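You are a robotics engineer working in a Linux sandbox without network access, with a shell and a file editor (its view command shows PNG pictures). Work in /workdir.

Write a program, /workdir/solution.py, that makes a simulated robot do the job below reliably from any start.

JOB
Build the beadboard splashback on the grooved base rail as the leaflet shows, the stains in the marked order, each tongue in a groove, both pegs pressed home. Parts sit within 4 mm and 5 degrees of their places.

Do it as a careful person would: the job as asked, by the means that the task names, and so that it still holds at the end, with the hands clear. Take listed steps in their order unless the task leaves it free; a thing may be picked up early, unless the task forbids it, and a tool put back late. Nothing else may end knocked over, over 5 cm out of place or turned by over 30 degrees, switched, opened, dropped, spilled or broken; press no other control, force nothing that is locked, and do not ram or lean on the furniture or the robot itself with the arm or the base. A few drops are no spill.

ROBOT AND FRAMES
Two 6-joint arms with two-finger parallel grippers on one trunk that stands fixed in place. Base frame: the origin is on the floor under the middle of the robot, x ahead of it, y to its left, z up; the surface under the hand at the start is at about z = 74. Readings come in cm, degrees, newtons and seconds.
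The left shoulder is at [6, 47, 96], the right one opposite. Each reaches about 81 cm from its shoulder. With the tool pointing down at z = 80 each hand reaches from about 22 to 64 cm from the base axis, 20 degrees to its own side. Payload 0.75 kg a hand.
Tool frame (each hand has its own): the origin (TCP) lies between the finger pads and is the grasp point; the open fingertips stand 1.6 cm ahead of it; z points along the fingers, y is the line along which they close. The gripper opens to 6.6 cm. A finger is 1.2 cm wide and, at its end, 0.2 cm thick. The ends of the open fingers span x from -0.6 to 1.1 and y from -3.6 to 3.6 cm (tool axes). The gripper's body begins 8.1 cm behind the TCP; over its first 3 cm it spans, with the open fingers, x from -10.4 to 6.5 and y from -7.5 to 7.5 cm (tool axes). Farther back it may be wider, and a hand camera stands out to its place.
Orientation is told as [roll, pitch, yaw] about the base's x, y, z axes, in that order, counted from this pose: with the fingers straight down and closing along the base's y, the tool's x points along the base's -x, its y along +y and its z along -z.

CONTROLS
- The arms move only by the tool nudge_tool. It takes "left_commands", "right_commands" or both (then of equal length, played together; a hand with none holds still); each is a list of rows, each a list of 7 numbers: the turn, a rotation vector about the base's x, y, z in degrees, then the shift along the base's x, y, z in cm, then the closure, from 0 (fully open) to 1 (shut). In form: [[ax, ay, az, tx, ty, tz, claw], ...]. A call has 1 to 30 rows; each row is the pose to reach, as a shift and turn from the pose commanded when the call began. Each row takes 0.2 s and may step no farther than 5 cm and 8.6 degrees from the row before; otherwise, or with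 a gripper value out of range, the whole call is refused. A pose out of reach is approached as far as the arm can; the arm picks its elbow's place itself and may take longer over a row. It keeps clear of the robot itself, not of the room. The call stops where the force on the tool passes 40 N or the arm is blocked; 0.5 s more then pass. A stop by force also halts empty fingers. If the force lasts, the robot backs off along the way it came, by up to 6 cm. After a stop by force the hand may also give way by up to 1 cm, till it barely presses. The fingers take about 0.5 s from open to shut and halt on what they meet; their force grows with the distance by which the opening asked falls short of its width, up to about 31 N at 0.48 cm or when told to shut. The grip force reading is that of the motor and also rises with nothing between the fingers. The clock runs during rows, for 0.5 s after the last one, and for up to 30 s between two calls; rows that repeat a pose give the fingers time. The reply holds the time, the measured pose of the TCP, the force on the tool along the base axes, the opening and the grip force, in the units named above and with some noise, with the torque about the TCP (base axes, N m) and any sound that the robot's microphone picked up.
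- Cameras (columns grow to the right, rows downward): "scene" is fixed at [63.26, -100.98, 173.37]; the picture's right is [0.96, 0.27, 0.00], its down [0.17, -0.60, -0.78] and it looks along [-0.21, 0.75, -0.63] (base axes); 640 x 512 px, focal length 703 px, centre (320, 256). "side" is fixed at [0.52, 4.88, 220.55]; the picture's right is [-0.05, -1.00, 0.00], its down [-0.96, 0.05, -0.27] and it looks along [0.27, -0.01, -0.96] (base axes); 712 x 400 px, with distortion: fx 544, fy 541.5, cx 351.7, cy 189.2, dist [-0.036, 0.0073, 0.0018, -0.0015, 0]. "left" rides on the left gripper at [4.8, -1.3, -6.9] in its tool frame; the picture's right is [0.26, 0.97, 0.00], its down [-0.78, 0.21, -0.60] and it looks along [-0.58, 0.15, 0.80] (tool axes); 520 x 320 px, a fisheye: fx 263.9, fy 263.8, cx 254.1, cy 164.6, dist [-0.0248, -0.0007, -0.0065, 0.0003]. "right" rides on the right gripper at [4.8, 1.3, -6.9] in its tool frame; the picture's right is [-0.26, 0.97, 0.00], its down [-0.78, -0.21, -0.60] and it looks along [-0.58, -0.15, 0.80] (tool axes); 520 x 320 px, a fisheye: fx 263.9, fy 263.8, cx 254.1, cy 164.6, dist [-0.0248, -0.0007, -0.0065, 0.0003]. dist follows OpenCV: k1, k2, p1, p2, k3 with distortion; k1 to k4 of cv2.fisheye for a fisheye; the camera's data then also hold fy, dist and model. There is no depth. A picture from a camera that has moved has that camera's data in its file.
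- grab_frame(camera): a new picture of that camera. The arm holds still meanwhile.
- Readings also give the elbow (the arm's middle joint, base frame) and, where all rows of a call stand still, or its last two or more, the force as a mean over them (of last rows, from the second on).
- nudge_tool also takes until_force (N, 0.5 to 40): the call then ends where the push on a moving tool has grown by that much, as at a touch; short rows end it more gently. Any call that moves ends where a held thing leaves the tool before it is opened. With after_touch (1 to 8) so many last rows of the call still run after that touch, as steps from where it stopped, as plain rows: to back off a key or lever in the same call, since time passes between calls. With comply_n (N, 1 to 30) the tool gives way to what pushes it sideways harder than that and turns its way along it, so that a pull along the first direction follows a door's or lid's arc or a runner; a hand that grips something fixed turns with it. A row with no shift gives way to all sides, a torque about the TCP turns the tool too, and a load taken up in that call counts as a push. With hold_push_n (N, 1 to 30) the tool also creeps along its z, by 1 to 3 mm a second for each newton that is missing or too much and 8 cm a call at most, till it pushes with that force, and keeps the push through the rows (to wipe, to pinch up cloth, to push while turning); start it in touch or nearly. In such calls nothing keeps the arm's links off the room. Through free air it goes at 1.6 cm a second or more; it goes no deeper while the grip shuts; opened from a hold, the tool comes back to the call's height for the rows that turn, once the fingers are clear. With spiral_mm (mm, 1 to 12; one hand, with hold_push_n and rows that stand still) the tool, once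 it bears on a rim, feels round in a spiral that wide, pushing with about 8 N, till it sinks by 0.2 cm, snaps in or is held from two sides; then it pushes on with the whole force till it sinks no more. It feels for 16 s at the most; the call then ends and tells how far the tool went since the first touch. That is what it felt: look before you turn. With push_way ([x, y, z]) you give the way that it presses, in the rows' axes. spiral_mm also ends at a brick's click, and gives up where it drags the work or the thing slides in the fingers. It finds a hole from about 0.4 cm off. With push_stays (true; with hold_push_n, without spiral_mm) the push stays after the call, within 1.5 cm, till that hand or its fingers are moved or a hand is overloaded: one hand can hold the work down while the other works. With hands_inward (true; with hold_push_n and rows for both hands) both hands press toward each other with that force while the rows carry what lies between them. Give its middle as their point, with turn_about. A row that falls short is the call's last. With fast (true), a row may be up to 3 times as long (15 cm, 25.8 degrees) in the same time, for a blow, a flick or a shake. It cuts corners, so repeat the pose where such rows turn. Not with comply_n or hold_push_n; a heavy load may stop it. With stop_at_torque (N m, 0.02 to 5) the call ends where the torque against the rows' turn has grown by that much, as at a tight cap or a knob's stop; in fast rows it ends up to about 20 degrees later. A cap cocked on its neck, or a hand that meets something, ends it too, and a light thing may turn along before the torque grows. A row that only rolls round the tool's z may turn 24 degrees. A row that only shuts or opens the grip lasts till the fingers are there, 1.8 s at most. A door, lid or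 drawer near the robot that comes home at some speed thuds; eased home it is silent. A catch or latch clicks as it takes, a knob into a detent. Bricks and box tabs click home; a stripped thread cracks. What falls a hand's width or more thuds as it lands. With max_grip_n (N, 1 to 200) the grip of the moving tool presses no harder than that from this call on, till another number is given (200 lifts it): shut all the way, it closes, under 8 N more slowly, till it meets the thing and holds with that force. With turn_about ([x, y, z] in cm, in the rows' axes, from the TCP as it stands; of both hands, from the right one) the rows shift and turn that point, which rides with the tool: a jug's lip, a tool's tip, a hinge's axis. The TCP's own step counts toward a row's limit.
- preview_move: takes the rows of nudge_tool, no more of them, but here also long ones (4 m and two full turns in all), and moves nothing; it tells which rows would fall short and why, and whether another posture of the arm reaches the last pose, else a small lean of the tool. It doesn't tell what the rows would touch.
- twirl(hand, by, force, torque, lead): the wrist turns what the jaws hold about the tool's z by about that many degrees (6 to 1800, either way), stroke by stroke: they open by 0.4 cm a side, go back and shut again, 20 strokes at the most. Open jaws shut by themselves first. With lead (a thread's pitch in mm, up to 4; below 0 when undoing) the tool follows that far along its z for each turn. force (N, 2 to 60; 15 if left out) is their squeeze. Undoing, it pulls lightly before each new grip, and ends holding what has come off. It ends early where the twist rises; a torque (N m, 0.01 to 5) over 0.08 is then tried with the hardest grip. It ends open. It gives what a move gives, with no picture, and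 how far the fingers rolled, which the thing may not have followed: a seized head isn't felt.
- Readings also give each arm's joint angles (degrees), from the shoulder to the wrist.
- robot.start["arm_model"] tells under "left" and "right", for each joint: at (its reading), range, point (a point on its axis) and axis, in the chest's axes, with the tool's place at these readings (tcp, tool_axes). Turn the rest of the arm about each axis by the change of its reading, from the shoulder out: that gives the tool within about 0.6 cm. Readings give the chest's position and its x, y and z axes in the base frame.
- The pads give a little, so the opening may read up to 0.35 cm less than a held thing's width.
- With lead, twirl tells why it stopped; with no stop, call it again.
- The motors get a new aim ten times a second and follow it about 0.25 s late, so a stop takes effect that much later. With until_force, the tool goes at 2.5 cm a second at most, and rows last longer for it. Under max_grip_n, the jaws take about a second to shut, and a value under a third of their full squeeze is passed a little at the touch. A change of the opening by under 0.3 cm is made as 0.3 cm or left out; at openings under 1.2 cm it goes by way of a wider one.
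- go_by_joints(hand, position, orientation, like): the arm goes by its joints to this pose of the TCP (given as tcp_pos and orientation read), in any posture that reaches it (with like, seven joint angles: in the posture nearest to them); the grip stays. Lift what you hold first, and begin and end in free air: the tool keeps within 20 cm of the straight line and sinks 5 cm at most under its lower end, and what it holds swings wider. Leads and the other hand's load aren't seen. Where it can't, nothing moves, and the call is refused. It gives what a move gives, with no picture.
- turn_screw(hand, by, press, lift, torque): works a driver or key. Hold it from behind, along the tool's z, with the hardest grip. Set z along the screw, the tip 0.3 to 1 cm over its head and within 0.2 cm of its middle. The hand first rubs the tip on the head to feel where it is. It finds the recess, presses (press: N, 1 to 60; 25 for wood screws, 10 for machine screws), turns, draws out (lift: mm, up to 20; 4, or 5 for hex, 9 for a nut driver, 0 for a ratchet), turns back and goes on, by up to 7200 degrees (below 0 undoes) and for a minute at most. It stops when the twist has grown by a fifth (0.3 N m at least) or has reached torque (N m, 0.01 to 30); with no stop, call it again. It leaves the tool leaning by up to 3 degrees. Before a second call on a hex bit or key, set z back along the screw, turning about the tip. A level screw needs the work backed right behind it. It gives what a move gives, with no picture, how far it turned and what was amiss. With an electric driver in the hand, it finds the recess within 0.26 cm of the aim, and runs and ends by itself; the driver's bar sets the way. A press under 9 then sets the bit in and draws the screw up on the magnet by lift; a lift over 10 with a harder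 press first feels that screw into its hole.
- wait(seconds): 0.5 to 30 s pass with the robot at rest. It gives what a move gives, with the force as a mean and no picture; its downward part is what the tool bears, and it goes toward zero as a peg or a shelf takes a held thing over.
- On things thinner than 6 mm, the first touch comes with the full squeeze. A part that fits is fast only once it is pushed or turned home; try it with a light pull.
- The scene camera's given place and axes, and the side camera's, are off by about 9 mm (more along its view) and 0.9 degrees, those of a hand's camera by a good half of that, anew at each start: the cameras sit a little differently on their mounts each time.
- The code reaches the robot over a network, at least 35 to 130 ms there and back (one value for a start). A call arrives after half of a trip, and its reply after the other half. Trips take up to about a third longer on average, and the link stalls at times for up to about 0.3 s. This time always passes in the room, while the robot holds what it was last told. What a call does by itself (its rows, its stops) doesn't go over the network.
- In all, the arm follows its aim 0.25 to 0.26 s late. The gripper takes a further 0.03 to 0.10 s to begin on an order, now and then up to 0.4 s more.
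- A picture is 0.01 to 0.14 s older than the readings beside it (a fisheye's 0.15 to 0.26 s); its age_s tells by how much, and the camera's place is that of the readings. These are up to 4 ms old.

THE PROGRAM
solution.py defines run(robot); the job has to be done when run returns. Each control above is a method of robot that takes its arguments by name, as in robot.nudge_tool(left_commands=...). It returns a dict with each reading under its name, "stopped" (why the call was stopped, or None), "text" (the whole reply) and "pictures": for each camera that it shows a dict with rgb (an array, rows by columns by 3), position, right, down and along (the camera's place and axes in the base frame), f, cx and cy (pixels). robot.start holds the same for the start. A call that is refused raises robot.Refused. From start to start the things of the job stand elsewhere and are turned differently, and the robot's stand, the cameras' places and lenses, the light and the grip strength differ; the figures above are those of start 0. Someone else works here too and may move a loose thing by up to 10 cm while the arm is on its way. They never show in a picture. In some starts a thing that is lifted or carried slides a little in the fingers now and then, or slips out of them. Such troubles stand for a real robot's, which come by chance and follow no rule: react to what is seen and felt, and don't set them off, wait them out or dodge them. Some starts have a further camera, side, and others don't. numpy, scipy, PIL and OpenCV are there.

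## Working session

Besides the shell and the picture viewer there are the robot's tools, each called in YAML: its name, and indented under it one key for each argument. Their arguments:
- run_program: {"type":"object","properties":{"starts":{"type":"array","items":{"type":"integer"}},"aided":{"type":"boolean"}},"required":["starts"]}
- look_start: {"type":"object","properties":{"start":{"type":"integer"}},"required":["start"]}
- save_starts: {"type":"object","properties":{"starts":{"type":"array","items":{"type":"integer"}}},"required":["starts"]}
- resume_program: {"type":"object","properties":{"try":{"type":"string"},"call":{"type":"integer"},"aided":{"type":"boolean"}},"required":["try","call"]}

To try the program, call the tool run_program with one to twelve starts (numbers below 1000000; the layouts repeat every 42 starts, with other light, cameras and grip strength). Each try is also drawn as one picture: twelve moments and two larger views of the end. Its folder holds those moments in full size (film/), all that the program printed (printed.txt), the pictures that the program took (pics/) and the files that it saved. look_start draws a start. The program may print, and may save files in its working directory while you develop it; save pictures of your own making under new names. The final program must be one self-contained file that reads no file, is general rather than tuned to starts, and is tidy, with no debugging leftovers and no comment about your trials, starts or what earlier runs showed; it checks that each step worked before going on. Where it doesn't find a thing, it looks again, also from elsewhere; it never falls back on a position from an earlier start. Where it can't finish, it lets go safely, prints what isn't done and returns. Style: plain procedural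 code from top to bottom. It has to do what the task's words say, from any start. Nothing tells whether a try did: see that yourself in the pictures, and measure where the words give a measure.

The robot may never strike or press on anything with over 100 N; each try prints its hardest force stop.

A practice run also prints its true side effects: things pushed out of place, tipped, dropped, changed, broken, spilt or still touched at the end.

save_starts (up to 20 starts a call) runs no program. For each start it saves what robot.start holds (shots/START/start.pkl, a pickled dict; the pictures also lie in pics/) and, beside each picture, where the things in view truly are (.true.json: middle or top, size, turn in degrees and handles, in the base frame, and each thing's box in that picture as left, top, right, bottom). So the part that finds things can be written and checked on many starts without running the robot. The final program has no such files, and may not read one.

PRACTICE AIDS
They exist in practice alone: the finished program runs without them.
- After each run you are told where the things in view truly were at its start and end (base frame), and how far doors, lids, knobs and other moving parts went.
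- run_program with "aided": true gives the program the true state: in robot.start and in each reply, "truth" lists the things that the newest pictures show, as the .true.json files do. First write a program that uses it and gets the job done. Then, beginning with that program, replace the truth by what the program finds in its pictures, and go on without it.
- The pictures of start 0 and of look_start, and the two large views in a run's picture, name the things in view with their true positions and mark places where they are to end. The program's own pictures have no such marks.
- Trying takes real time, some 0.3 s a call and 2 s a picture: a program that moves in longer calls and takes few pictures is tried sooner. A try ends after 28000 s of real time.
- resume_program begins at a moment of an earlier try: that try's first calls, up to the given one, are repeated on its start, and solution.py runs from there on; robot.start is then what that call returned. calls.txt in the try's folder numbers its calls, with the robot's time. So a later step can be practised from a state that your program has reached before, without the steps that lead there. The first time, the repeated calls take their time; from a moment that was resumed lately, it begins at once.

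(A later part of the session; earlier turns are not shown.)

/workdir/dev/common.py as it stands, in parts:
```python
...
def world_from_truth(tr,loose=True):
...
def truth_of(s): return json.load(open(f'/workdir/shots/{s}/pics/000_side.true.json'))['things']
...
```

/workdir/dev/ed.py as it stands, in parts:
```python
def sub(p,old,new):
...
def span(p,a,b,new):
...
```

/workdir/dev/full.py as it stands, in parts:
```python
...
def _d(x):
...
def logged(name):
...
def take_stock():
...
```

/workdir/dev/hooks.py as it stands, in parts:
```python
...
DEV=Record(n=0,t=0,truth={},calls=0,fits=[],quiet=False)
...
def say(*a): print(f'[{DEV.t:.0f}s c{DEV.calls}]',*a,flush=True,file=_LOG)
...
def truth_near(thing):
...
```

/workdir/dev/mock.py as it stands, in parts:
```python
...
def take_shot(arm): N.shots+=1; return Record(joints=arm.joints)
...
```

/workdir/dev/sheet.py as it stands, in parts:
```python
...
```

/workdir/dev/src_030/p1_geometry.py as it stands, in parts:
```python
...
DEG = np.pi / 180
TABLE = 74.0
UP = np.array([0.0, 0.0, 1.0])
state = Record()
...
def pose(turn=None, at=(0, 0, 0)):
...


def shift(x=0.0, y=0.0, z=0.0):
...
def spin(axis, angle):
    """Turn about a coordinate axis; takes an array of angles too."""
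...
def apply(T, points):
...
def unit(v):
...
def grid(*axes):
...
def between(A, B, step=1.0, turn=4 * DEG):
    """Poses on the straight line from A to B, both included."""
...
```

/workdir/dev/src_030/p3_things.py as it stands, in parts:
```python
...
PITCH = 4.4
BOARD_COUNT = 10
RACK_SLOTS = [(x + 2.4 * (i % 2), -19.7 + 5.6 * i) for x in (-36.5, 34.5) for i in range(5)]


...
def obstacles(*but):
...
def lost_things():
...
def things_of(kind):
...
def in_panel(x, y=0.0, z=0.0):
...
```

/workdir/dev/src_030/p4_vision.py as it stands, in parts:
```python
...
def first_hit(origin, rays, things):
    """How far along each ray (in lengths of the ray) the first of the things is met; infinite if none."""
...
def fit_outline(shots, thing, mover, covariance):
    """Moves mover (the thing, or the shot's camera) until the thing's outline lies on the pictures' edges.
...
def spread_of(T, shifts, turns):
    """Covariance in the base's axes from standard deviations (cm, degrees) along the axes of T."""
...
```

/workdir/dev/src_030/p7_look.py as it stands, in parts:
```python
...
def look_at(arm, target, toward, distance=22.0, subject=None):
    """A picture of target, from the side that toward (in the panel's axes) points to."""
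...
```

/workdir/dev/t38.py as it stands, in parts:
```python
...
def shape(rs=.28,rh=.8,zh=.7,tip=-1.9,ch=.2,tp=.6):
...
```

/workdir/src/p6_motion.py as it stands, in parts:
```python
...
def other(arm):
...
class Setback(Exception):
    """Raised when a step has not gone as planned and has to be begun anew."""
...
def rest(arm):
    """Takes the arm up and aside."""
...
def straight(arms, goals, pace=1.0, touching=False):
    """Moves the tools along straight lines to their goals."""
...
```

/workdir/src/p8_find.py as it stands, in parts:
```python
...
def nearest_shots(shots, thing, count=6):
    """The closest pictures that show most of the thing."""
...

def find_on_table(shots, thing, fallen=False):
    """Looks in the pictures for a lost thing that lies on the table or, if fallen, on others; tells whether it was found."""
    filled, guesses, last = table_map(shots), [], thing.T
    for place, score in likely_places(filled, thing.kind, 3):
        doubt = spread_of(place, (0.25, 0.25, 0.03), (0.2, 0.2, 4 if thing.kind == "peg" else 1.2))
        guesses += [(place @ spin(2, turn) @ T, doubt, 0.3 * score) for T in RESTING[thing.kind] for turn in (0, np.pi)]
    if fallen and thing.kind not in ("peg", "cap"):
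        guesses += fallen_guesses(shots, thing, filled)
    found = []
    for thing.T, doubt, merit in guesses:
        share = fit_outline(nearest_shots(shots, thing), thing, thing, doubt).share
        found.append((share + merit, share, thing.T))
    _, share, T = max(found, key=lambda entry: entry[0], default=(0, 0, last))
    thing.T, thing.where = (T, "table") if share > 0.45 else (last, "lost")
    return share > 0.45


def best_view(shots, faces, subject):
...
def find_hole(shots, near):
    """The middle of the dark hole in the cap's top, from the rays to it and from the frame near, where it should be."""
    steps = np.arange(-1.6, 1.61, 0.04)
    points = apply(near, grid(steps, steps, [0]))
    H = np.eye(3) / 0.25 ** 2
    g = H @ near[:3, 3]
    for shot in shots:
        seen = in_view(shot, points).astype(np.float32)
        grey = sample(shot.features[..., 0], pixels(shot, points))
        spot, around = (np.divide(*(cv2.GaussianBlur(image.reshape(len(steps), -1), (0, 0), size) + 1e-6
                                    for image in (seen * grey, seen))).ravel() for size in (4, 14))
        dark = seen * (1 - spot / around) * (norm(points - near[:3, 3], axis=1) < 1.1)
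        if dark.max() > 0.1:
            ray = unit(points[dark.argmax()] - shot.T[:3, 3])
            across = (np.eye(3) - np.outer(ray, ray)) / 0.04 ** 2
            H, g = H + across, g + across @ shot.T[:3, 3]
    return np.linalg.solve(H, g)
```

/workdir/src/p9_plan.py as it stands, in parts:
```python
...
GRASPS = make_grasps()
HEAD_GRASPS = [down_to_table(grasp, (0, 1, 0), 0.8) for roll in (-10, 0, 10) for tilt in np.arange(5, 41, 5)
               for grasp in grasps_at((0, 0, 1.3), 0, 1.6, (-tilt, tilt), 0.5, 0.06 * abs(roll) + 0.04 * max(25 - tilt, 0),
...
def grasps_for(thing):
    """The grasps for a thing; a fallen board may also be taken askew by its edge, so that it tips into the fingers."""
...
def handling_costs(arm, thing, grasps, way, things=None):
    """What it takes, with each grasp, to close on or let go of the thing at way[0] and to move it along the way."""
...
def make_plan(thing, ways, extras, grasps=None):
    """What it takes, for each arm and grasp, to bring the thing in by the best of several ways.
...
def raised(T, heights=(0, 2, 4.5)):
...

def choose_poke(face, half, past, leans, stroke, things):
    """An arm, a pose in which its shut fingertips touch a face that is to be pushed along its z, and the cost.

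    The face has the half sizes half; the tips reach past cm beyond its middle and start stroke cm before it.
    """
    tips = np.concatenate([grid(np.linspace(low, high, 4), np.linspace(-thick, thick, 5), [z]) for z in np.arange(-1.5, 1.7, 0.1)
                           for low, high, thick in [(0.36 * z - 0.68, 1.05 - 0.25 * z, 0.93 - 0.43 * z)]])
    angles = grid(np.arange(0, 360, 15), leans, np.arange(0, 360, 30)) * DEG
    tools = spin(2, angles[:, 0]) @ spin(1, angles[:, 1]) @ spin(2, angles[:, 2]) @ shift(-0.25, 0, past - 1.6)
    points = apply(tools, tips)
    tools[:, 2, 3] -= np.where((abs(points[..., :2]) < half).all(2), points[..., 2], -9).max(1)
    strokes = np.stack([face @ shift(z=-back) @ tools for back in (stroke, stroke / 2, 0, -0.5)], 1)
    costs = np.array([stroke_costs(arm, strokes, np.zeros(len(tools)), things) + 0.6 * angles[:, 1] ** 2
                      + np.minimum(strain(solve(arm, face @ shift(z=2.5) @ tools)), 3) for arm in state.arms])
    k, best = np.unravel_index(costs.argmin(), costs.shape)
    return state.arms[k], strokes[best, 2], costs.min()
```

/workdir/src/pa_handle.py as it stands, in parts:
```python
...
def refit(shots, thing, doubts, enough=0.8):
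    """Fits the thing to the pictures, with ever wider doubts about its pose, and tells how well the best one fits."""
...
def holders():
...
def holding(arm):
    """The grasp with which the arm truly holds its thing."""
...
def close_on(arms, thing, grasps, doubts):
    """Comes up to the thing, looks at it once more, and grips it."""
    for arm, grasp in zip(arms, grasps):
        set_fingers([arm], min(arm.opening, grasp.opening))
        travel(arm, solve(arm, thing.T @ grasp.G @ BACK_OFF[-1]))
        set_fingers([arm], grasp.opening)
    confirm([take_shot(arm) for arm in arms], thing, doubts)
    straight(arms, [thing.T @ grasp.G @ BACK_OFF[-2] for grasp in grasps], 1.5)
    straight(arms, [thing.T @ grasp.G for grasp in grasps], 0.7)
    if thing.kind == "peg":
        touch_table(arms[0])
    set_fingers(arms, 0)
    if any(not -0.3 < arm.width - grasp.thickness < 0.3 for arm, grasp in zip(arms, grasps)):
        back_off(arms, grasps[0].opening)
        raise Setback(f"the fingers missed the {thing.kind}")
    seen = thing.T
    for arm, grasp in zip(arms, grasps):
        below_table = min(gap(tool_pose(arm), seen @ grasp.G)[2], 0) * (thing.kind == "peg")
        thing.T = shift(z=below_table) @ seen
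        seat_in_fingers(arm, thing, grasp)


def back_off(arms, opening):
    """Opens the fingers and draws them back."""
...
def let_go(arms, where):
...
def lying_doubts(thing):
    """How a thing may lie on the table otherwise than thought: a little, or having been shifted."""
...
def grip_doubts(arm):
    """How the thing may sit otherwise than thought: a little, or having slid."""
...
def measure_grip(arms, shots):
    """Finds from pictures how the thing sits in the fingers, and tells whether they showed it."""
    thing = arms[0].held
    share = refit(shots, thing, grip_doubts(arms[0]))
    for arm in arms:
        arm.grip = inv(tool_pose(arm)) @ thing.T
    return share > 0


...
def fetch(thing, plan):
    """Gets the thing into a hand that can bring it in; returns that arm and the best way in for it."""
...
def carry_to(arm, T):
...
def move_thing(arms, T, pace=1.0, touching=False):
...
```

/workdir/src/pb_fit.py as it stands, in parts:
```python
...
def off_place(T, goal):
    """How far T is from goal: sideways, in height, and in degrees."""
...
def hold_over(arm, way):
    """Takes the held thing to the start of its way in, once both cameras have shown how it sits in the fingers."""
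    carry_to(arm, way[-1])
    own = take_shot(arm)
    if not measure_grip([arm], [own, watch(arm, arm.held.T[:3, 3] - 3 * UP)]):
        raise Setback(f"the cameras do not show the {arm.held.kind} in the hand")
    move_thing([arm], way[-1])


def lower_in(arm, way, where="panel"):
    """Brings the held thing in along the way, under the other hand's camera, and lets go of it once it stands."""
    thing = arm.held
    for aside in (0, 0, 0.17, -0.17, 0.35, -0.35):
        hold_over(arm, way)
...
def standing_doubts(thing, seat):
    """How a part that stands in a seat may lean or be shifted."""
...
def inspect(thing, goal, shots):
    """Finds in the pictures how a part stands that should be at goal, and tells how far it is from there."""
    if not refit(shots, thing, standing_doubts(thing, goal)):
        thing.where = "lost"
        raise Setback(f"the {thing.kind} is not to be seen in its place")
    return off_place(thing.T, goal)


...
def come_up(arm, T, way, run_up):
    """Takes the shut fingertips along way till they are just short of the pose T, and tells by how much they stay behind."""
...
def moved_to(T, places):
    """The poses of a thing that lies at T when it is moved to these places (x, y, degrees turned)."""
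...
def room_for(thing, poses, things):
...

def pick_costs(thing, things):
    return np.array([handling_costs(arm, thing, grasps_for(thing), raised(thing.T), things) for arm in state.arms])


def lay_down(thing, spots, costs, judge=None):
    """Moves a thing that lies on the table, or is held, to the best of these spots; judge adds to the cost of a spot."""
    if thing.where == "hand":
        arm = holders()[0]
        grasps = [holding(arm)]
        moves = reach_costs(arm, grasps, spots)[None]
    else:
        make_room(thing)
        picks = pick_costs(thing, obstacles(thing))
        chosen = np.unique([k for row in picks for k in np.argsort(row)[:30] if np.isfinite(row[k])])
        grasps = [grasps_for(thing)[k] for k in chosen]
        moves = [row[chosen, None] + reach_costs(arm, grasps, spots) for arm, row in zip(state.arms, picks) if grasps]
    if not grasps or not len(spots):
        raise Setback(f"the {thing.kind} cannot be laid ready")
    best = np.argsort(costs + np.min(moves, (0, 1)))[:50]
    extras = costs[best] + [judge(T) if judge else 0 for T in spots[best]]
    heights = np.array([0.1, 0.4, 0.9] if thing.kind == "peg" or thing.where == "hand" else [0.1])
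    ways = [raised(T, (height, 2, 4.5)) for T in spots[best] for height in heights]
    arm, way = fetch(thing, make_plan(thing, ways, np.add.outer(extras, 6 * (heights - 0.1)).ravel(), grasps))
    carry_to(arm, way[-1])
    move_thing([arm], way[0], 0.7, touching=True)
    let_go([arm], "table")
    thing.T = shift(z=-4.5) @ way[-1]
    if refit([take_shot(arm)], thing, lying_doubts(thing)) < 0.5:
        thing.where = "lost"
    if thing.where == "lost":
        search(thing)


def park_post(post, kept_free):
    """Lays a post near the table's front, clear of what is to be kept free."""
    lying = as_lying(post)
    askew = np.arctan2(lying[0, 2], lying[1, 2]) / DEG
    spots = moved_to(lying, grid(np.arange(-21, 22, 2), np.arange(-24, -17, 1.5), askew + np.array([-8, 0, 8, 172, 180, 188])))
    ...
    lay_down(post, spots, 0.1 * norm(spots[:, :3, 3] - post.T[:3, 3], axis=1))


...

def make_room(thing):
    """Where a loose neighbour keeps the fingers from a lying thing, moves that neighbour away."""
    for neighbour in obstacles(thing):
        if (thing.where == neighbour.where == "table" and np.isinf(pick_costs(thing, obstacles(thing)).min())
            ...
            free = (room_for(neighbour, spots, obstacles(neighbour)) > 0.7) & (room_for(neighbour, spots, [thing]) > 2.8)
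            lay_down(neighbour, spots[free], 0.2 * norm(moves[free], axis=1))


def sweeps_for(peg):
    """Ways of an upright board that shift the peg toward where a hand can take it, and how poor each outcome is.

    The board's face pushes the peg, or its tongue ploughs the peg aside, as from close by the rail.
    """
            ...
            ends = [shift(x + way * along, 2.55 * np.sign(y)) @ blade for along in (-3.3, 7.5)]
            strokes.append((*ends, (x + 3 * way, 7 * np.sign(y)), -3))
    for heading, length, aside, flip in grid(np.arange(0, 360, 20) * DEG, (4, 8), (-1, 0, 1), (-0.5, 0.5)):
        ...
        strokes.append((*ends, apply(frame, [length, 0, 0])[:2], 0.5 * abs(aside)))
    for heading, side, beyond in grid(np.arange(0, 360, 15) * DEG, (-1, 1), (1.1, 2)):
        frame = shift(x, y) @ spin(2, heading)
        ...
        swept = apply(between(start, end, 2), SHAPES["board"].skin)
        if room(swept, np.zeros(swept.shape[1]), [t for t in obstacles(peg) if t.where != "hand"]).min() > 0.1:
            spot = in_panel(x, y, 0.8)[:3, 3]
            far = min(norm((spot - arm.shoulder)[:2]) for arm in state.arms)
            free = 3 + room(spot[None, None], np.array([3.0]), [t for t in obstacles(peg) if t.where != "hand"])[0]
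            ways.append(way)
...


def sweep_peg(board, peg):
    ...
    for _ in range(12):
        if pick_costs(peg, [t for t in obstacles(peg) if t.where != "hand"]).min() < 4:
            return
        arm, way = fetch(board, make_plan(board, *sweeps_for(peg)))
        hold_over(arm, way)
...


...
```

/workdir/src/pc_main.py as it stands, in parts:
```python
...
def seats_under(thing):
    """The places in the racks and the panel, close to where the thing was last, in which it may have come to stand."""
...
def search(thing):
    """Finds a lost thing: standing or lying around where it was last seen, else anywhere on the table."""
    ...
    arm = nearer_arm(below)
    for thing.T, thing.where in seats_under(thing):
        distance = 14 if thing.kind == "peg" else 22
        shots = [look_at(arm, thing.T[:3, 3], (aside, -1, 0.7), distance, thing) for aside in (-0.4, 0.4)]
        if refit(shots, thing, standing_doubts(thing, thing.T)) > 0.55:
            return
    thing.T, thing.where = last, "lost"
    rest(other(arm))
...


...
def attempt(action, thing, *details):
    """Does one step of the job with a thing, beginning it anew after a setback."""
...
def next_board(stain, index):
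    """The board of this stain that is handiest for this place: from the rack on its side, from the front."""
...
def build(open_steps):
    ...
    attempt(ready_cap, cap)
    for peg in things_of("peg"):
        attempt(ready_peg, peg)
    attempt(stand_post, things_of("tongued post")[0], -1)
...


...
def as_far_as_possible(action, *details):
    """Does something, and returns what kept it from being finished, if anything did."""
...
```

View /workdir/v/m.png

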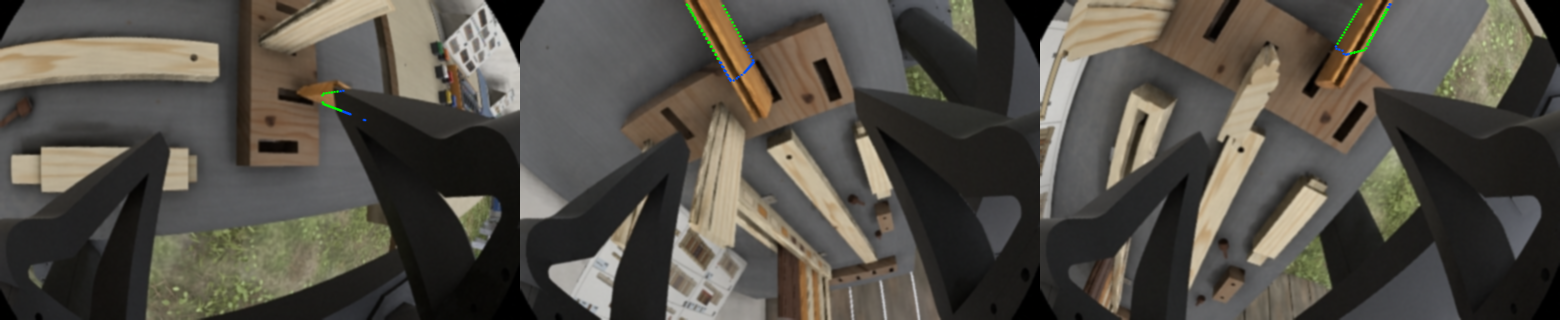

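```bash
cd /workdir; grep -h "peggrasp" runs/028_*/log.txt runs/031_*/log.txt runs/027_*/log.txt | awk '{print $NF}' | sort -n | uniq -c | tr '\n' ';'; echo; for r in 028_start104 028_start92 031_start145; do grep -h -B2 "did not get where" runs/$r/log.txt | cut -c1-260; done; grep -n "def send\|_send" dev/full.py | head
```

```text
      5 -40;      3 -30;     14 -20;     11 -10;      4 0;      6 10;      1 15;     12 20;     36 25;      7 30;      1 35;      5 40;
[1465s c597] fit peg table [147] 0.91 L49 [ 0.03 -0.    0.02  2.91  0.64 -0.12]
[1470s c599] STOP stopped in row 8 (left hand): the force on the tool passed its limit at 40 N (the readings are from after the stop); the commanded pose is now the measured one
[1470s c599]   !! pick_up Setback the arm did not get where it was sent ['pick_up:1507', 'close_on:1474', 'straight:882', 'glide:2478', 'glide:843', 'send:823']
--
[1498s c610] fit peg table [149] 0.93 L50 [ 0.03 -0.    0.    2.58 -0.16 -0.19]
[1502s c612] STOP stopped in row 8 (left hand): the force on the tool passed its limit at 40 N (the readings are from after the stop); the commanded pose is now the measured one
[1502s c612]   !! pick_up Setback the arm did not get where it was sent ['pick_up:1507', 'close_on:1474', 'straight:882', 'glide:2478', 'glide:843', 'send:823']
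[649s c262] fit peg table [85] 0.94 L48 [ 0.08 -0.    0.2   4.12 -1.65 -0.03]
[654s c264] TEXT ['left hand out of reach, approached as far as the arm can: row 8 (row 8: joint 2 at its end (1 is at the shoulder); short by 0.5 cm and 0.0 degrees)', "left joints allow a turn about the tool's z of: [130.0, -210.0]"]
[654s c264]   !! pick_up Setback the arm did not get where it was sent ['pick_up:1507', 'close_on:1474', 'straight:882', 'glide:2478', 'glide:843', 'send:823']
--
[687s c275] fit peg table [87] 0.94 L48 [-0.   -0.    0.18  4.45 -0.85 -0.38]
[692s c277] TEXT ['left hand out of reach, approached as far as the arm can: row 8 (row 8: joint 2 at its end (1 is at the shoulder); short by 0.5 cm and 0.0 degrees)', "left joints allow a turn about the tool's z of: [130.0, -210.0]"]
[692s c277]   !! pick_up Setback the arm did not get where it was sent ['pick_up:1507', 'close_on:1474', 'straight:882', 'glide:2478', 'glide:843', 'send:823']
[247s c90] find peg@[-8.  12.8  0.8] True [-0.  1. -0.] [26]
[247s c90] > hand_over left . .
[258s c91]   !! hand_over Setback the arm did not get where it was sent ['hand_over:1631', 'travel:864', 'glide:2575', 'glide:843', 'send:823']
```

```bash
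cd /workdir; cat dev/full.py; cat dev/mk.sh dev/mockall.sh
```

```text
import traceback as _tb
def _d(x):
    if hasattr(x,'kind'): return f'{x.kind}{"/"+x.stain if getattr(x,"stain",None) else ""}@{apply(inv(state.fixture.T),x.T[:3,3]).round(1)}'
    if hasattr(x,'shoulder'): return x.name
    if isinstance(x,list) and x and hasattr(x[0],'shoulder'): return '+'.join(a.name for a in x)
    return x if np.isscalar(x) else '.'
def logged(name):
    f=globals()[name]
    def g(*a,**k):
        say('>',name,*[_d(x) for x in a])
        try: return f(*a,**k)
        except Exception as e:
            if not getattr(e,'told',0): e.told=1; DEV.bad=getattr(DEV,'bad',[])+[f'{DEV.t:.0f}s {e}']; say('  !!',name,type(e).__name__,e,[f'{x.name}:{x.lineno}' for x in _tb.extract_tb(e.__traceback__)[1:]])
            raise
    g.__name__=name; globals()[name]=g
for _n in 'build free_hands stand_post set_board put_cap set_peg park_cap park_post park_peg sweep_peg rack_again search recover hand_over pick_up press_down push_board take_peg start_peg settle_groove settle_tongue lay_down set_aside put_down take_cap'.split(): logged(_n)
_att=attempt
DEV.depth=0; DEV.step=0
def attempt(action,thing,*d):
    if DEV.depth==0: DEV.step+=1; save_state(f's{DEV.step:02d}')
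    DEV.depth+=1
    try: return _att(action,thing,*d)
    finally: DEV.depth-=1
_stock=take_stock
def take_stock():
    m=_stock(); say('marks',m); say('things',*[_d(t)+':'+t.where for t in state.things]); state.marks=m; return m
_insp=inspect
def inspect(t,g,s):
    r=_insp(t,g,s); say('inspect',t.kind,np.array(r)); return r
_ttf=turn_to_fit
def turn_to_fit(*a): r=_ttf(*a); say('turned',r); return r
_ig=is_gone
def is_gone(s,t):
    r=_ig(s,t)
    if r: say('GONE',_d(t),dump(s,[t],'gone'))
    return r
_fot=find_on_table
def find_on_table(s,t,fallen=False):
    if fallen and t.kind!='peg' and len(s)<5:
        rb=state.robot; state.robot=None; _pk.dump((state,[vars(x) for x in s],[x is t for x in state.things].index(True)),open(f'search{DEV.n+1:03d}.pkl','wb')); state.robot=rb
    q=DEV.quiet; DEV.quiet=True; r=_fot(s,t,fallen); DEV.quiet=q; say('find',_d(t),r,t.T[2,:3],[dump(x,[t],'found') for x in nearest_shots(s,t,1)]); return r
_gs=groove_shade
def groove_shade(s,t,side):
    r=_gs(s,t,side); say('groove',side,r,dump(s,[t],'groove')); return r
_sf=set_fingers
def set_fingers(arms,o):
    e=[gap(tool_pose(a),aimed_pose(a))*D6 for a in arms]; ch=arms[0].opening!=o; _sf(arms,o)
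    if o==0 and ch and arms[0].width>.05: say('  shut',*e,[a.width for a in arms])
_fr=find_route
def find_route(arm,goal):
    p=_fr(arm,goal)
    if p is None: say('  no route',arm.name,arm.joints/DEG,goal/DEG,free_way(arm,np.array([arm.joints,goal])))
    else:
        c=free_way(arm,p)
        if c.min()<.4: say('  tight',arm.name,len(p),c[:12],c[-4:])
    return p
_fo=follow
def follow(arms,way,*a):
    r=_fo(arms,way,*a); say('  follow',r,*[gap(tool_pose(a)@a.grip,way[0])*D6 for a in arms],arms[0].wrench[:3]); return r
_fh=find_hole
def find_hole(s,n):
    r=_fh(s,n); say('  hole',apply(inv(n),r),[dump(x,[state.fixture,holders()[0].held],'hole') for x in s]); return r
_cu=come_up
def come_up(arm,T,way,*a):
    r=_cu(arm,T,way,*a); DEV.press=(T,way); say('  come_up',arm.name,f'{r:.2f}',arm.wrench[:3]); return r
_gl=glide
def glide(arms,paths,pace=3.0,touching=False):
    r=_gl(arms,paths,pace,touching)
    if __import__('sys')._getframe(1).f_code.co_name=='press_down': say('  press',gap(tool_pose(arms[0]),DEV.press[0])*D6,arms[0].wrench[:3])
    return r
_ri=rub_in
def rub_in(arm,T,way,*a):
    _ri(arm,T,way,*a); say('  rub',gap(tool_pose(arm),T)[:3]@way,-arm.wrench[:3]@way)
_sa=steady_at
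def steady_at(arm,T):
    r=_sa(arm,T); say('  steady',apply(arm.held.T,PEG_TIP)-apply(T,PEG_TIP),'aim',(r-T)[:3,3],'tilt',off_place(arm.held.T,T)[2]); return r
_pu=pick_up
def pick_up(arms,thing,grasps):
    if thing.kind=='peg':
        g=grasps[0]; c,x=g.G[:3,1],g.G[:3,0]
        say('  peggrasp',round(np.degrees(np.arctan2(abs(c[2]),abs(c[0])))),round(np.degrees(np.arcsin(abs(c[1])))),round(np.degrees(np.arcsin(x[1]))))
    _pu(arms,thing,grasps)
_run=run
def run(robot):
    t0=time.process_time()
    try: _run(Spy(robot))
    finally: say('end cpu',time.process_time()-t0,'rss',__import__('resource').getrusage(0).ru_maxrss//1024); print(str(getattr(DEV,'bad',[]))[:500])
#!/bin/bash
cd /workdir; cat src/p*.py dev/hooks.py "$@" > solution.py; python3 -m py_compile solution.py
export OMP_NUM_THREADS=1 OPENBLAS_NUM_THREADS=1
cd /workdir; echo "$@" | tr ' ' '\n' | xargs -P2 -n1 python3 dev/mock.py 2>&1
```

```bash
cd /workdir; cp -r src dev/src_031; grep -h -A3 "GONE" runs/028_*/log.txt runs/031_*/log.txt | grep "GONE" | cut -c1-70 | head -30; cat > /tmp/e1.py <<'E'
exec(open('/workdir/dev/ed.py').read())
sub('src/p9_plan.py',"for tilt in np.arange(5, 41, 5)","for tilt in np.arange(15, 41, 5)")
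# hole
sub('src/p8_find.py',"""    g = H @ near[:3, 3]
    for shot in shots:""","""    g, sighted = H @ near[:3, 3], False
    for shot in shots:""")
sub('src/p8_find.py',"""            H, g = H + across, g + across @ shot.T[:3, 3]
    return""","""            H, g, sighted = H + across, g + across @ shot.T[:3, 3], True
    if not sighted:
        raise Setback("the hand's camera does not show the hole")
    return""")
sub('src/pb_fit.py',"""    if not refit(shots, thing, standing_doubts(thing, goal)):
        thing.where = "lost"
""","""    if not refit(shots, thing, standing_doubts(thing, goal)) or off_place(thing.T, goal)[1] < -0.5:
        thing.T, thing.where = goal, "lost"
""")
sub('src/pc_main.py',"""    for thing.T, thing.where in seats_under(thing):
        distance = 14 if thing.kind == "peg" else 22
        shots = [look_at(arm, thing.T[:3, 3], (aside, -1, 0.7), distance, thing) for aside in (-0.4, 0.4)]
        if refit(shots, thing, standing_doubts(thing, thing.T)) > 0.55:
            return
""","""    for seat, thing.where in seats_under(thing):
        thing.T, distance = seat, 14 if thing.kind == "peg" else 22
        shots = [look_at(arm, seat[:3, 3], (aside, -1, 0.7), distance, thing) for aside in (-0.4, 0.4)]
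        if refit(shots, thing, standing_doubts(thing, seat)) > 0.55 and off_place(thing.T, seat)[1] > -1:
            return
""")
# lengthwise
sub('src/p8_find.py','''def find_on_table(shots, thing, fallen=False):''','''def slide_to_fit(shots, thing):
    """Tries a board or post further along its length, where its long edges fit as well, and keeps a clearly better pose."""
    before, fits = thing.T, []
    for along in (0, -1.5, 1.5, -3, 3, -4.5, 4.5):
        thing.T = before @ shift(z=along)
        fits.append((fit_outline(shots, thing, thing, spread_of(thing.T, (0.3, 0.3, 0.8), (2, 2, 4))), thing.T))
    scores = [fit.share * min(fit.length / (fits[0][0].length + 1), 1) for fit, _ in fits]
    thing.T = fits[np.argmax(scores)][1] if max(scores) > scores[0] + 0.08 else before


def find_on_table(shots, thing, fallen=False):''')
sub('src/p8_find.py',"""    thing.T, thing.where = (T, "table") if share > 0.45 else (last, "lost")
""","""    thing.T, thing.where = (T, "table") if share > 0.45 else (last, "lost")
    if fallen and thing.kind in UPRIGHTS and share > 0.45:
        slide_to_fit(nearest_shots(shots, thing), thing)
""")
sub('src/p8_find.py','''if fallen and thing.kind not in ("peg", "cap"):''','''if fallen and thing.kind in UPRIGHTS:''')
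sub('src/p3_things.py','''BOARD_COUNT = 10
''','''BOARD_COUNT = 10
UPRIGHTS = ("board", "tongued post", "grooved post")
''')
sub('src/pa_handle.py',"""    share = refit(shots, thing, grip_doubts(arms[0]))
""","""    share = refit(shots, thing, grip_doubts(arms[0]))
    if share < 0.7 and len(shots) > 1 and thing.kind in UPRIGHTS:
        slide_to_fit(shots, thing)
""")
sub('src/pa_handle.py',"""        back_off(arms, grasps[0].opening)
        raise Setback(f"the fingers missed""","""        back_off(arms, grasps[0].opening)
        if thing.where != "hand":
            thing.where = "lost"
        raise Setback(f"the fingers missed""")
# lay_down
span('src/pb_fit.py','def lay_down(thing, spots',"    if thing.where == \"hand\":\n        arm = holders()[0]\n        grasps = [holding(arm)]",'''def put_on_table(arm, way):
    """Lowers the held thing along the way, lets go, and sees how it lies."""
    thing = arm.held
    move_thing([arm], way[0], 0.7, touching=True)
    let_go([arm], "table")
    thing.T = shift(z=-4.5) @ way[-1]
    if refit([take_shot(arm)], thing, lying_doubts(thing)) < 0.5:
        thing.where = "lost"
    if thing.where == "lost":
        search(thing)


def lay_down(thing, spots, costs, judge=None):
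    """Moves a thing that lies on the table, or is held, to the best of these spots; judge adds to the cost of a spot.

    If a neighbour turns out to have been moved, the spot may be taken: the thing then goes back to where it lay.
    """
    way_back = raised(thing.T, (0.1, 2, 4.5)) if thing.where == "table" else None
''')
span('src/pb_fit.py',"""    carry_to(arm, way[-1])
    move_thing([arm], way[0], 0.7, touching=True)
    let_go([arm], "table")""","def park_post(",'''    carry_to(arm, way[-1])
    look_at(other(arm), way[0, :3, 3], (0, -0.3, 1), 27, thing)
    if any(not lost.stayed for lost in lost_things()):
        if way_back is not None:
            carry_to(arm, way_back[-1])
            put_on_table(arm, way_back)
        raise Setback("a thing on the table has been moved")
    put_on_table(arm, way)


''')
# sweeps
sub('src/pb_fit.py','def sweeps_for(peg):','def sweeps_for(peg, things):')
sub('src/pb_fit.py',"(x + 3 * way, 7 * np.sign(y)), -3))","(x + 3 * way, 7 * np.sign(y)), 5 if x * way > 17 else -3))")
sub('src/pb_fit.py',"""    for heading, side, beyond in grid(""","""    for heading, length in grid(np.arange(0, 360, 15) * DEG, (5, 9)):
        frame = shift(x, y) @ spin(2, heading)
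        ends = [frame @ shift(along) @ spin(2, np.pi) for along in (-5.2, length - 3.4)]
        strokes.append((*ends, apply(frame, [length, 0, 0])[:2], 4))
    for heading, side, beyond in grid(""")
sub('src/pb_fit.py',"The board's face pushes the peg, or its tongue ploughs the peg aside, as from close by the rail.","The board's face or its grooved edge pushes the peg, or its tongue ploughs the peg aside, as from close by the rail.")
s=open('/workdir/src/pb_fit.py').read()
s=s.replace('''np.zeros(swept.shape[1]), [t for t in obstacles(peg) if t.where != "hand"])''','np.zeros(swept.shape[1]), things)')
s=s.replace('''np.array([3.0]), [t for t in obstacles(peg) if t.where != "hand"])''','np.array([3.0]), things)')
s=s.replace('''pick_costs(peg, [t for t in obstacles(peg) if t.where != "hand"])''','pick_costs(peg, obstacles(peg, board))')
s=s.replace('*sweeps_for(peg))','*sweeps_for(peg, obstacles(peg, board)))')
open('/workdir/src/pb_fit.py','w').write(s)
sub('src/pc_main.py',"""    for peg in things_of("peg"):
        attempt(ready_peg, peg)""","""    for peg in sorted(things_of("peg"), key=lambda each: abs(each.T[1, 3] - state.fixture.T[1, 3])):
        attempt(ready_peg, peg)""")
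# drag
sub('src/p9_plan.py','def choose_poke(face, half, past, leans, stroke, things):','def choose_poke(face, half, past, leans, stroke, things, onward=()):')
sub('src/p9_plan.py',"""start stroke cm before it.
""","""start stroke cm before it.
    From there they must be able to go on by each of the shifts in onward.
""")
sub('src/p9_plan.py',"""    strokes = np.stack([face @ shift(z=-back) @ tools for back in (stroke, stroke / 2, 0, -0.5)], 1)
""","""    stations = [face @ shift(z=-back) for back in (stroke, stroke / 2, 0, -0.5)] + [shift(*move) @ face for move in onward]
    strokes = np.array(stations) @ tools[:, None]
""")
sub('src/pb_fit.py','''def make_room(thing):
    """Where a loose neighbour keeps the fingers from a lying thing, moves that neighbour away."""
''','''def drag_clear(thing):
    """Drags a lying thing, with the fingertips on its top, to the nearest spot at which a hand can take it."""
    things, centre = obstacles(thing), thing.T[:3, 3]
    top = centre + (20 - first_hit(centre + 20 * UP, -UP[None], [thing])[0]) * UP
    here = apply(inv(state.fixture.T), centre) * (1, 1, 0)
    places = here + grid(np.arange(-24, 25, 3), np.arange(-12, 13, 3), [0])
    places = places[(abs(places[:, 0]) < 50) & (places[:, 1] > -22)]
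    least = min(room_for(thing, thing.T[None], things)[0], 0.3) - 0.2
    for spot in moved_to(thing.T, places[np.argsort(norm(places - here, axis=1))]):
        move = spot[:3, 3] - centre
        if room_for(thing, between(thing.T, spot), things).min() < least or pick_costs(thing, things, spot).min() > 2.5:
            continue
        arm, T, cost = choose_poke(shift(*top) @ spin(0, np.pi), (2, 2), 0, (0, 20, 35, 50, 65), 3, things, (move / 2, move))
        if np.isfinite(cost):
            come_up(arm, T, -UP, 3)
            for offset in (-1.2 * UP, move + unit(move) - 1.2 * UP, move + unit(move) + 3 * UP):
                straight([arm], [shift(*offset) @ T], 0.7, touching=True)
            thing.T, thing.where = spot, "lost"
            return search(thing)
    raise Setback(f"the {thing.kind} lies where no hand can take it")


def make_room(thing):
    """Where the fingers cannot get at a lying thing, moves the neighbour that is in the way, or drags the thing clear."""
''')
sub('src/pb_fit.py',"""            lay_down(neighbour, spots[free], 0.2 * norm(moves[free], axis=1))
""","""            lay_down(neighbour, spots[free], 0.2 * norm(moves[free], axis=1))
    if thing.where == "table" and thing.kind != "peg" and np.isinf(pick_costs(thing, obstacles(thing)).min()):
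        drag_clear(thing)
""")
sub('src/pb_fit.py','''def pick_costs(thing, things):
    return np.array([handling_costs(arm, thing, grasps_for(thing), raised(thing.T), things) for arm in state.arms])
''','''def pick_costs(thing, things, at=None):
    """What it takes each arm (rows) to pick the thing up with each grasp, from where it lies or from the pose at."""
    way = raised(thing.T if at is None else at)
    return np.array([handling_costs(arm, thing, grasps_for(thing), way, things) for arm in state.arms])
''')
E
python3 /tmp/e1.py; grep -n "def between" -A8 src/p1_geometry.py; cat dev/mock.py | head -70
```

```text
[1136s c449] GONE peg@[ 26.1 -24.5   0.8] 116
[74s c28] GONE grooved post@[ 17.3 -16.8   1.3] 6
[250s c91] GONE tongued post@[-14.9 -18.    1.4] 23
[192s c74] GONE peg@[-14.6   6.6   0.8] 20
[218s c87] GONE peg@[  4.  -16.5   0.8] 21
[106s c38] GONE peg@[-22.3  -5.7   0.8] 14
79:def between(A, B, step=1.0, turn=4 * DEG):
80-    """Poses on the straight line from A to B, both included."""
81-    v = gap(B, A)
82-    n = int(max(1, np.ceil(norm(v[:3]) / step), np.ceil(norm(v[3:]) / turn)))
83-    return np.array([nudged(A, v * k / n) for k in range(n + 1)])
84-
85-
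exec(open('/workdir/dev/common.py').read())
import os
LOG=[]; N=Record(calls=0,shots=0)
def send(arms,paths,touching=False):
    N.calls+=1
    for a,p in zip(arms,paths):
        if not np.isfinite(p).all(): raise Setback('a pose is out of reach')
        assert len(p)<=30
        a.joints=a.aim=p[-1]
        a.width=a.opening if a.opening>0 else (a.want if a.want else 0)
        if a.opening>0: a.want=None
    for a in state.arms:
        if a.held: a.held.T=tool_pose(a)@a.grip
    return {'stopped':None}
_close=close_on
def close_on(arms,thing,grasps,d):
    global set_fingers
    sf=set_fingers
    def f(ar,o):
        for a,g in zip(arms,grasps): a.want=g.thickness-.1
        sf(ar,o)
    set_fingers=f
    try: _close(arms,thing,grasps,d)
    finally: set_fingers=sf
    LOG.append(''.join(a.name[0] for a in arms))
def take_shot(arm): N.shots+=1; return Record(joints=arm.joints)
def refit(*a,**k): return 1
def find_hole(s,n): return n[:3,3]
def measure_peg(*a): pass
def groove_shade(s,t,side): return 1 if side<0 else 0
def search(thing):
    if thing.kind=='peg' and thing.T[2,3]>80:
        T=thing.T; w=N.way; d=unit(w[1,:3,3]-w[2,:3,3]); n=T[:3,1]*np.sign(T[:3,1]@d); c=T[:3,3]+1.4*n
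        if n@d<.9: c=T[:3,3]-2.4*T[:3,0]+2*n
        thing.T=shift(c[0],c[1],74.8)@spin(2,np.random.uniform(0,6.28))@LYING; LOG.append(f'sw{apply(inv(state.fixture.T),c)[:2].round()}')
    thing.where='table'
_ho=hold_over
def hold_over(arm,way): N.way=way; _ho(arm,way)
def take_stock(): return 'bare honey bare honey walnut walnut honey bare honey bare'.split()
_rec=recover
def recover(afresh): LOG.append('!'+str(LAST[0])[:45]+'!'); _rec(afresh)
LAST=[None]
def wrap(name):
    f=globals()[name]
    def g(*a,**k):
        LOG.append({'stand_post':'|P','set_board':'|','put_cap':'|C','set_peg':'|G','park_cap':'parkC','park_peg':'parkG','park_post':'parkP','sweep_peg':'SW','rack_again':'RA'}[name])
        try: return f(*a,**k)
        except Setback as e:
            LAST[0]=e
            if os.environ.get('TB'): import traceback; traceback.print_exc(); sys.exit()
            raise
    globals()[name]=g
for n in('stand_post','set_board','put_cap','set_peg','park_cap','park_post','park_peg','sweep_peg','rack_again'): wrap(n)
_li=lower_in
def lower_in(arm,way,*a):
    if arm.held.kind=='board' and not a:
        g=((inv(state.fixture.T)@way[0])[0,3]-board_x(sum(b.where=='panel' for b in things_of('board'))))
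        if g>2: LOG.append(f'g{g:.0f}')
    _li(arm,way,*a)
class R: Refused=KeyError
def peg_axis_fix(s):
    rs=np.random.default_rng(s+int(os.environ.get('SEED',0)))
    for p in things_of('peg'): p.T=shift(*p.T[:3,3])@spin(2,rs.uniform(0,6.28))@LYING
    l=[x for x in truth_of(s) if x['name']=='leaflet']
    for c in('scene','left','right'):
        l+=[x for x in json.load(open(f'/workdir/shots/{s}/pics/000_{c}.true.json'))['things'] if x['name']=='leaflet']
    if l: add_thing('leaflet',shift(*l[0]['centre'][:2],74)@spin(2,l[0]['yaw']*DEG)@shift(y=-9.65)@spin(0,-30*DEG),'fixed')
def all_truth(s):
    out=[]
    for c in('side','scene','left','right'):
```

```bash
cd /workdir; (time dev/mockall.sh 26 36) 2>&1 | cut -c1-400; cat dev/hooks.py | head -60; python3 - <<'E'
exec(open('/workdir/dev/common.py').read())
for s in range(42):
    try: print(s,world_from_truth(truth_of(s)),end='; ')
    except Exception as e: pass
E
```

```text
26 (0, 10) OK parkC parkP r l parkG l parkG l|P l r l|l|l|l|r g10|l|r g3|r|r|l r g3|r|P l r|C lr|G l|G r 481 100 70s 238
36 (5, 5) OK parkC l SW r l sw[9. 6.] r sw[13.  6.] l r sw[20.  5.] sw[25.  5.] sw[22.  7.] RA parkG r SW r sw[23.  8.] RA parkG r|P l r l|l|l|l|r g15|l g3|r g3|r|r|l r g3|r|P l r|C lr|G l|G r 635 129 87s 234

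real	1m27.941s
user	2m30.371s
sys	0m2.666s
# ---- development hooks
import pickle as _pk, os as _os
np.set_printoptions(precision=2,suppress=True,linewidth=220)
D6=np.r_[1,1,1,1/DEG,1/DEG,1/DEG]
DEV=Record(n=0,t=0,truth={},calls=0,fits=[],quiet=False)
def P6(T,ref): return untwist(inv(ref)@T)*D6
_LOG=open('log.txt','w')
def say(*a): print(f'[{DEV.t:.0f}s c{DEV.calls}]',*a,flush=True,file=_LOG)
class Spy:
    def __init__(s,r): s.r=r; s.start=r.start; s.Refused=r.Refused; s.note(r.start)
    def note(s,r):
        DEV.t=r.get('t',DEV.t); DEV.last=r
        if 'truth' in r: DEV.tr=r['truth']
    def __getattr__(s,k):
        f=getattr(s.r,k)
        def g(*a,**kw):
            DEV.calls+=1; r=f(*a,**kw); s.note(r)
            if r.get('stopped'): say('STOP',r['stopped'][:75],[np.round(r[h+'_joint angles']).tolist() for h in('left','right') if h in r['stopped']])
            if any(w in r['text'] for w in('short','reach','itself','clear')): say('TEXT',[l for l in r['text'].split('\n') if ' ' in l.split(':')[0] and not l.startswith(('left_','right_','chest'))])
            if 'sound' in r: say('SOUND',r['sound'])
            return r
        return g
def truth_pose(x):
    n=x['name']; a=x['yaw']*DEG; c=x['centre']
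    if 'board' in n: return 'board',shift(*c)@spin(2,a)
    if 'post' in n: return n,shift(*c)@spin(2,a)@spin(0,np.pi/2)@shift(-.2*(n[0]=='t'))
    if 'cap' in n: return 'cap',shift(*c)@spin(2,a)
    if 'peg' in n: return 'peg',shift(*c)@spin(2,a)@spin(0,np.pi/2)
    return None,None
def drawn(shot,things,sc=1.5):
    im=np.clip(shot.rgb[...,::-1],0,255).astype(np.uint8)
    im[shot.for_edges==0,0]=np.minimum(im[shot.for_edges==0,0].astype(int)+35,255)
    im=cv2.resize(im,None,fx=sc,fy=sc,interpolation=cv2.INTER_CUBIC)
    for t in things:
        P,uv,n,plain,w=outline(shot,t)
        for u,s in zip(uv,plain): cv2.circle(im,tuple(int(x) for x in ((u+.5)*sc-.5)*16),10,(0,0,255) if t.kind=='fixture' else (0,255,0) if s else (255,80,0),-1,cv2.LINE_AA,4)
    return im
def dump(shot,things,tag):
    DEV.n+=1; im=drawn(shot,things); cv2.putText(im,f'{DEV.n} {tag}',(5,18),0,.55,(0,255,255),1,cv2.LINE_AA); cv2.imwrite(f'f{DEV.n:03d}.jpg',im,[1,88]); return DEV.n
_fit=fit_outline
def fit_outline(shots,thing,mover,cov):
    T0=mover.T.copy(); r=_fit(shots,thing,mover,cov)
    if mover is thing and thing.kind!='fixture' and not DEV.quiet:
        ns=[dump(s,[state.fixture,thing],f'{thing.kind} {r.share:.2f}') for s in shots]
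        say('fit',thing.kind,thing.where,ns,f'{r.share:.2f} L{r.length:.0f}',P6(thing.T,T0))
    return r
def truth_near(thing):
    DEV.tr=[]; state.robot.grab_frame(camera='scene')
    c=[x for x in DEV.tr if thing.kind.split()[-1] in x['name']]
    if not c: return None
    x=min(c,key=lambda x:norm(x['centre']-thing.T[:3,3])); return apply(inv(state.fixture.T),x['centre']),x['yaw'],x['tilt']
def save_state(name):
    r=state.robot; state.robot=None; _pk.dump((state,DEV.calls),open(name+'.pkl','wb')); state.robot=r; say('saved',name)
def load_state(path,robot):
    s,n=_pk.load(open(path,'rb')); vars(state).update(vars(s)); state.robot=Spy(robot); DEV.calls=n
def begin_aided(robot):
    state.robot=Spy(robot); st=robot.start
    state.arms=[make_arm(st,h) for h in('left','right')]
    for a in state.arms: begin_calibration(a,st['pictures'][a.name])
    s=int(_os.getcwd().split('start')[-1].split('_')[0])%42
0 (0, 0); 1 (5, 5); 2 (10, -10); 3 (0, 0); 4 (0, -5); 5 (5, 5); 6 (0, 0); 7 (5, 5); 8 (5, 5); 9 (5, 5); 10 (5, -10); 11 (5, 5); 12 (5, 10); 13 (5, 5); 14 (5, 5); 15 (0, -10); 16 (5, 5); 17 (5, 5); 18 (5, 5); 19 (5, 5); 20 (10, 10); 21 (5, -10); 22 (0, -5); 23 (0, -5); 24 (10, 5); 25 (5, -10); 26 (0, 10); 27 (0, 5); 28 (5, -5); 29 (0, -5); 30 (5, -5); 31 (5, 5); 32 (10, 10); 33 (5, 0); 34 (5, 5); 35 (5, 5); 36 (5, 5); 37 (5, 5); 38 (5, 5); 39 (5, -5); 40 (5, 5); 41 (0, 10); 
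```

```bash
cd /workdir; cat > dev/expC.py <<'E'
logged('drag_clear')
TRIES=5
def drop_at(board,x,y,yaw):
    poses=[(in_panel(x,y,h)@spin(2,(yaw+a+b)*DEG)@spin(0,np.pi/2+p*DEG)@spin(2,f),.25*h) for h in (5,9,14,22) for a in(-10,10) for b in(0,180) for f in(0,np.pi) for p in (0,25,-25)]
    poses=[(T,c) for T,c in poses if room_for(board,T[None],obstacles(board))[0]>.6 and apply(T,board.shape.skin)[:,2].min()>TABLE+1]
    arm,way=fetch(board,make_plan(board,[raised(T,(0,1.5)) for T,c in poses],np.array([c for T,c in poses])))
    carry_to(arm,way[0]); say('DROP',_d(board)); let_go([arm],'lost'); rest(arm); say('  truth',truth_near(board))
def build(open_steps):
    marks=take_stock(); state.things.sort(key=lambda thing:-thing.T[1,3]); out=[]
    cap=things_of('cap')[0]; attempt(ready_cap,cap)
    attempt(stand_post,things_of('tongued post')[0],-1)
    index=0; rng=np.random.default_rng(int(_os.getcwd().split('start')[-1].split('_')[0]))
    plan=[(rng.uniform(-8,8),9,90),(rng.uniform(-8,8),8,rng.uniform(50,130)),None,None,(-14,-6,90),(-10,6.5,90),(-8,-6,90)]
    for n,p in enumerate(plan):
        stain=marks[n]; board=next_board(stain,n)
        try:
            if p:
                try: drop_at(board,*p)
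                except Setback as e: say('no drop',e)
            attempt(set_board,board,index); index+=1; out.append('ok' if p else '-')
        except GiveUp as e:
            out.append(str(e)[:40]); as_far_as_possible(free_hands); state.things=[t for t in state.things if t is not board]
        say('RESULT',out[-1])
        if DEV.t>2300 or sum(o not in('ok','-') for o in out)>1: break
    print(out); DEV.bad=[]
logged('build')
E
dev/mk.sh dev/full.py dev/expC.py
```

```text
(no output)
```

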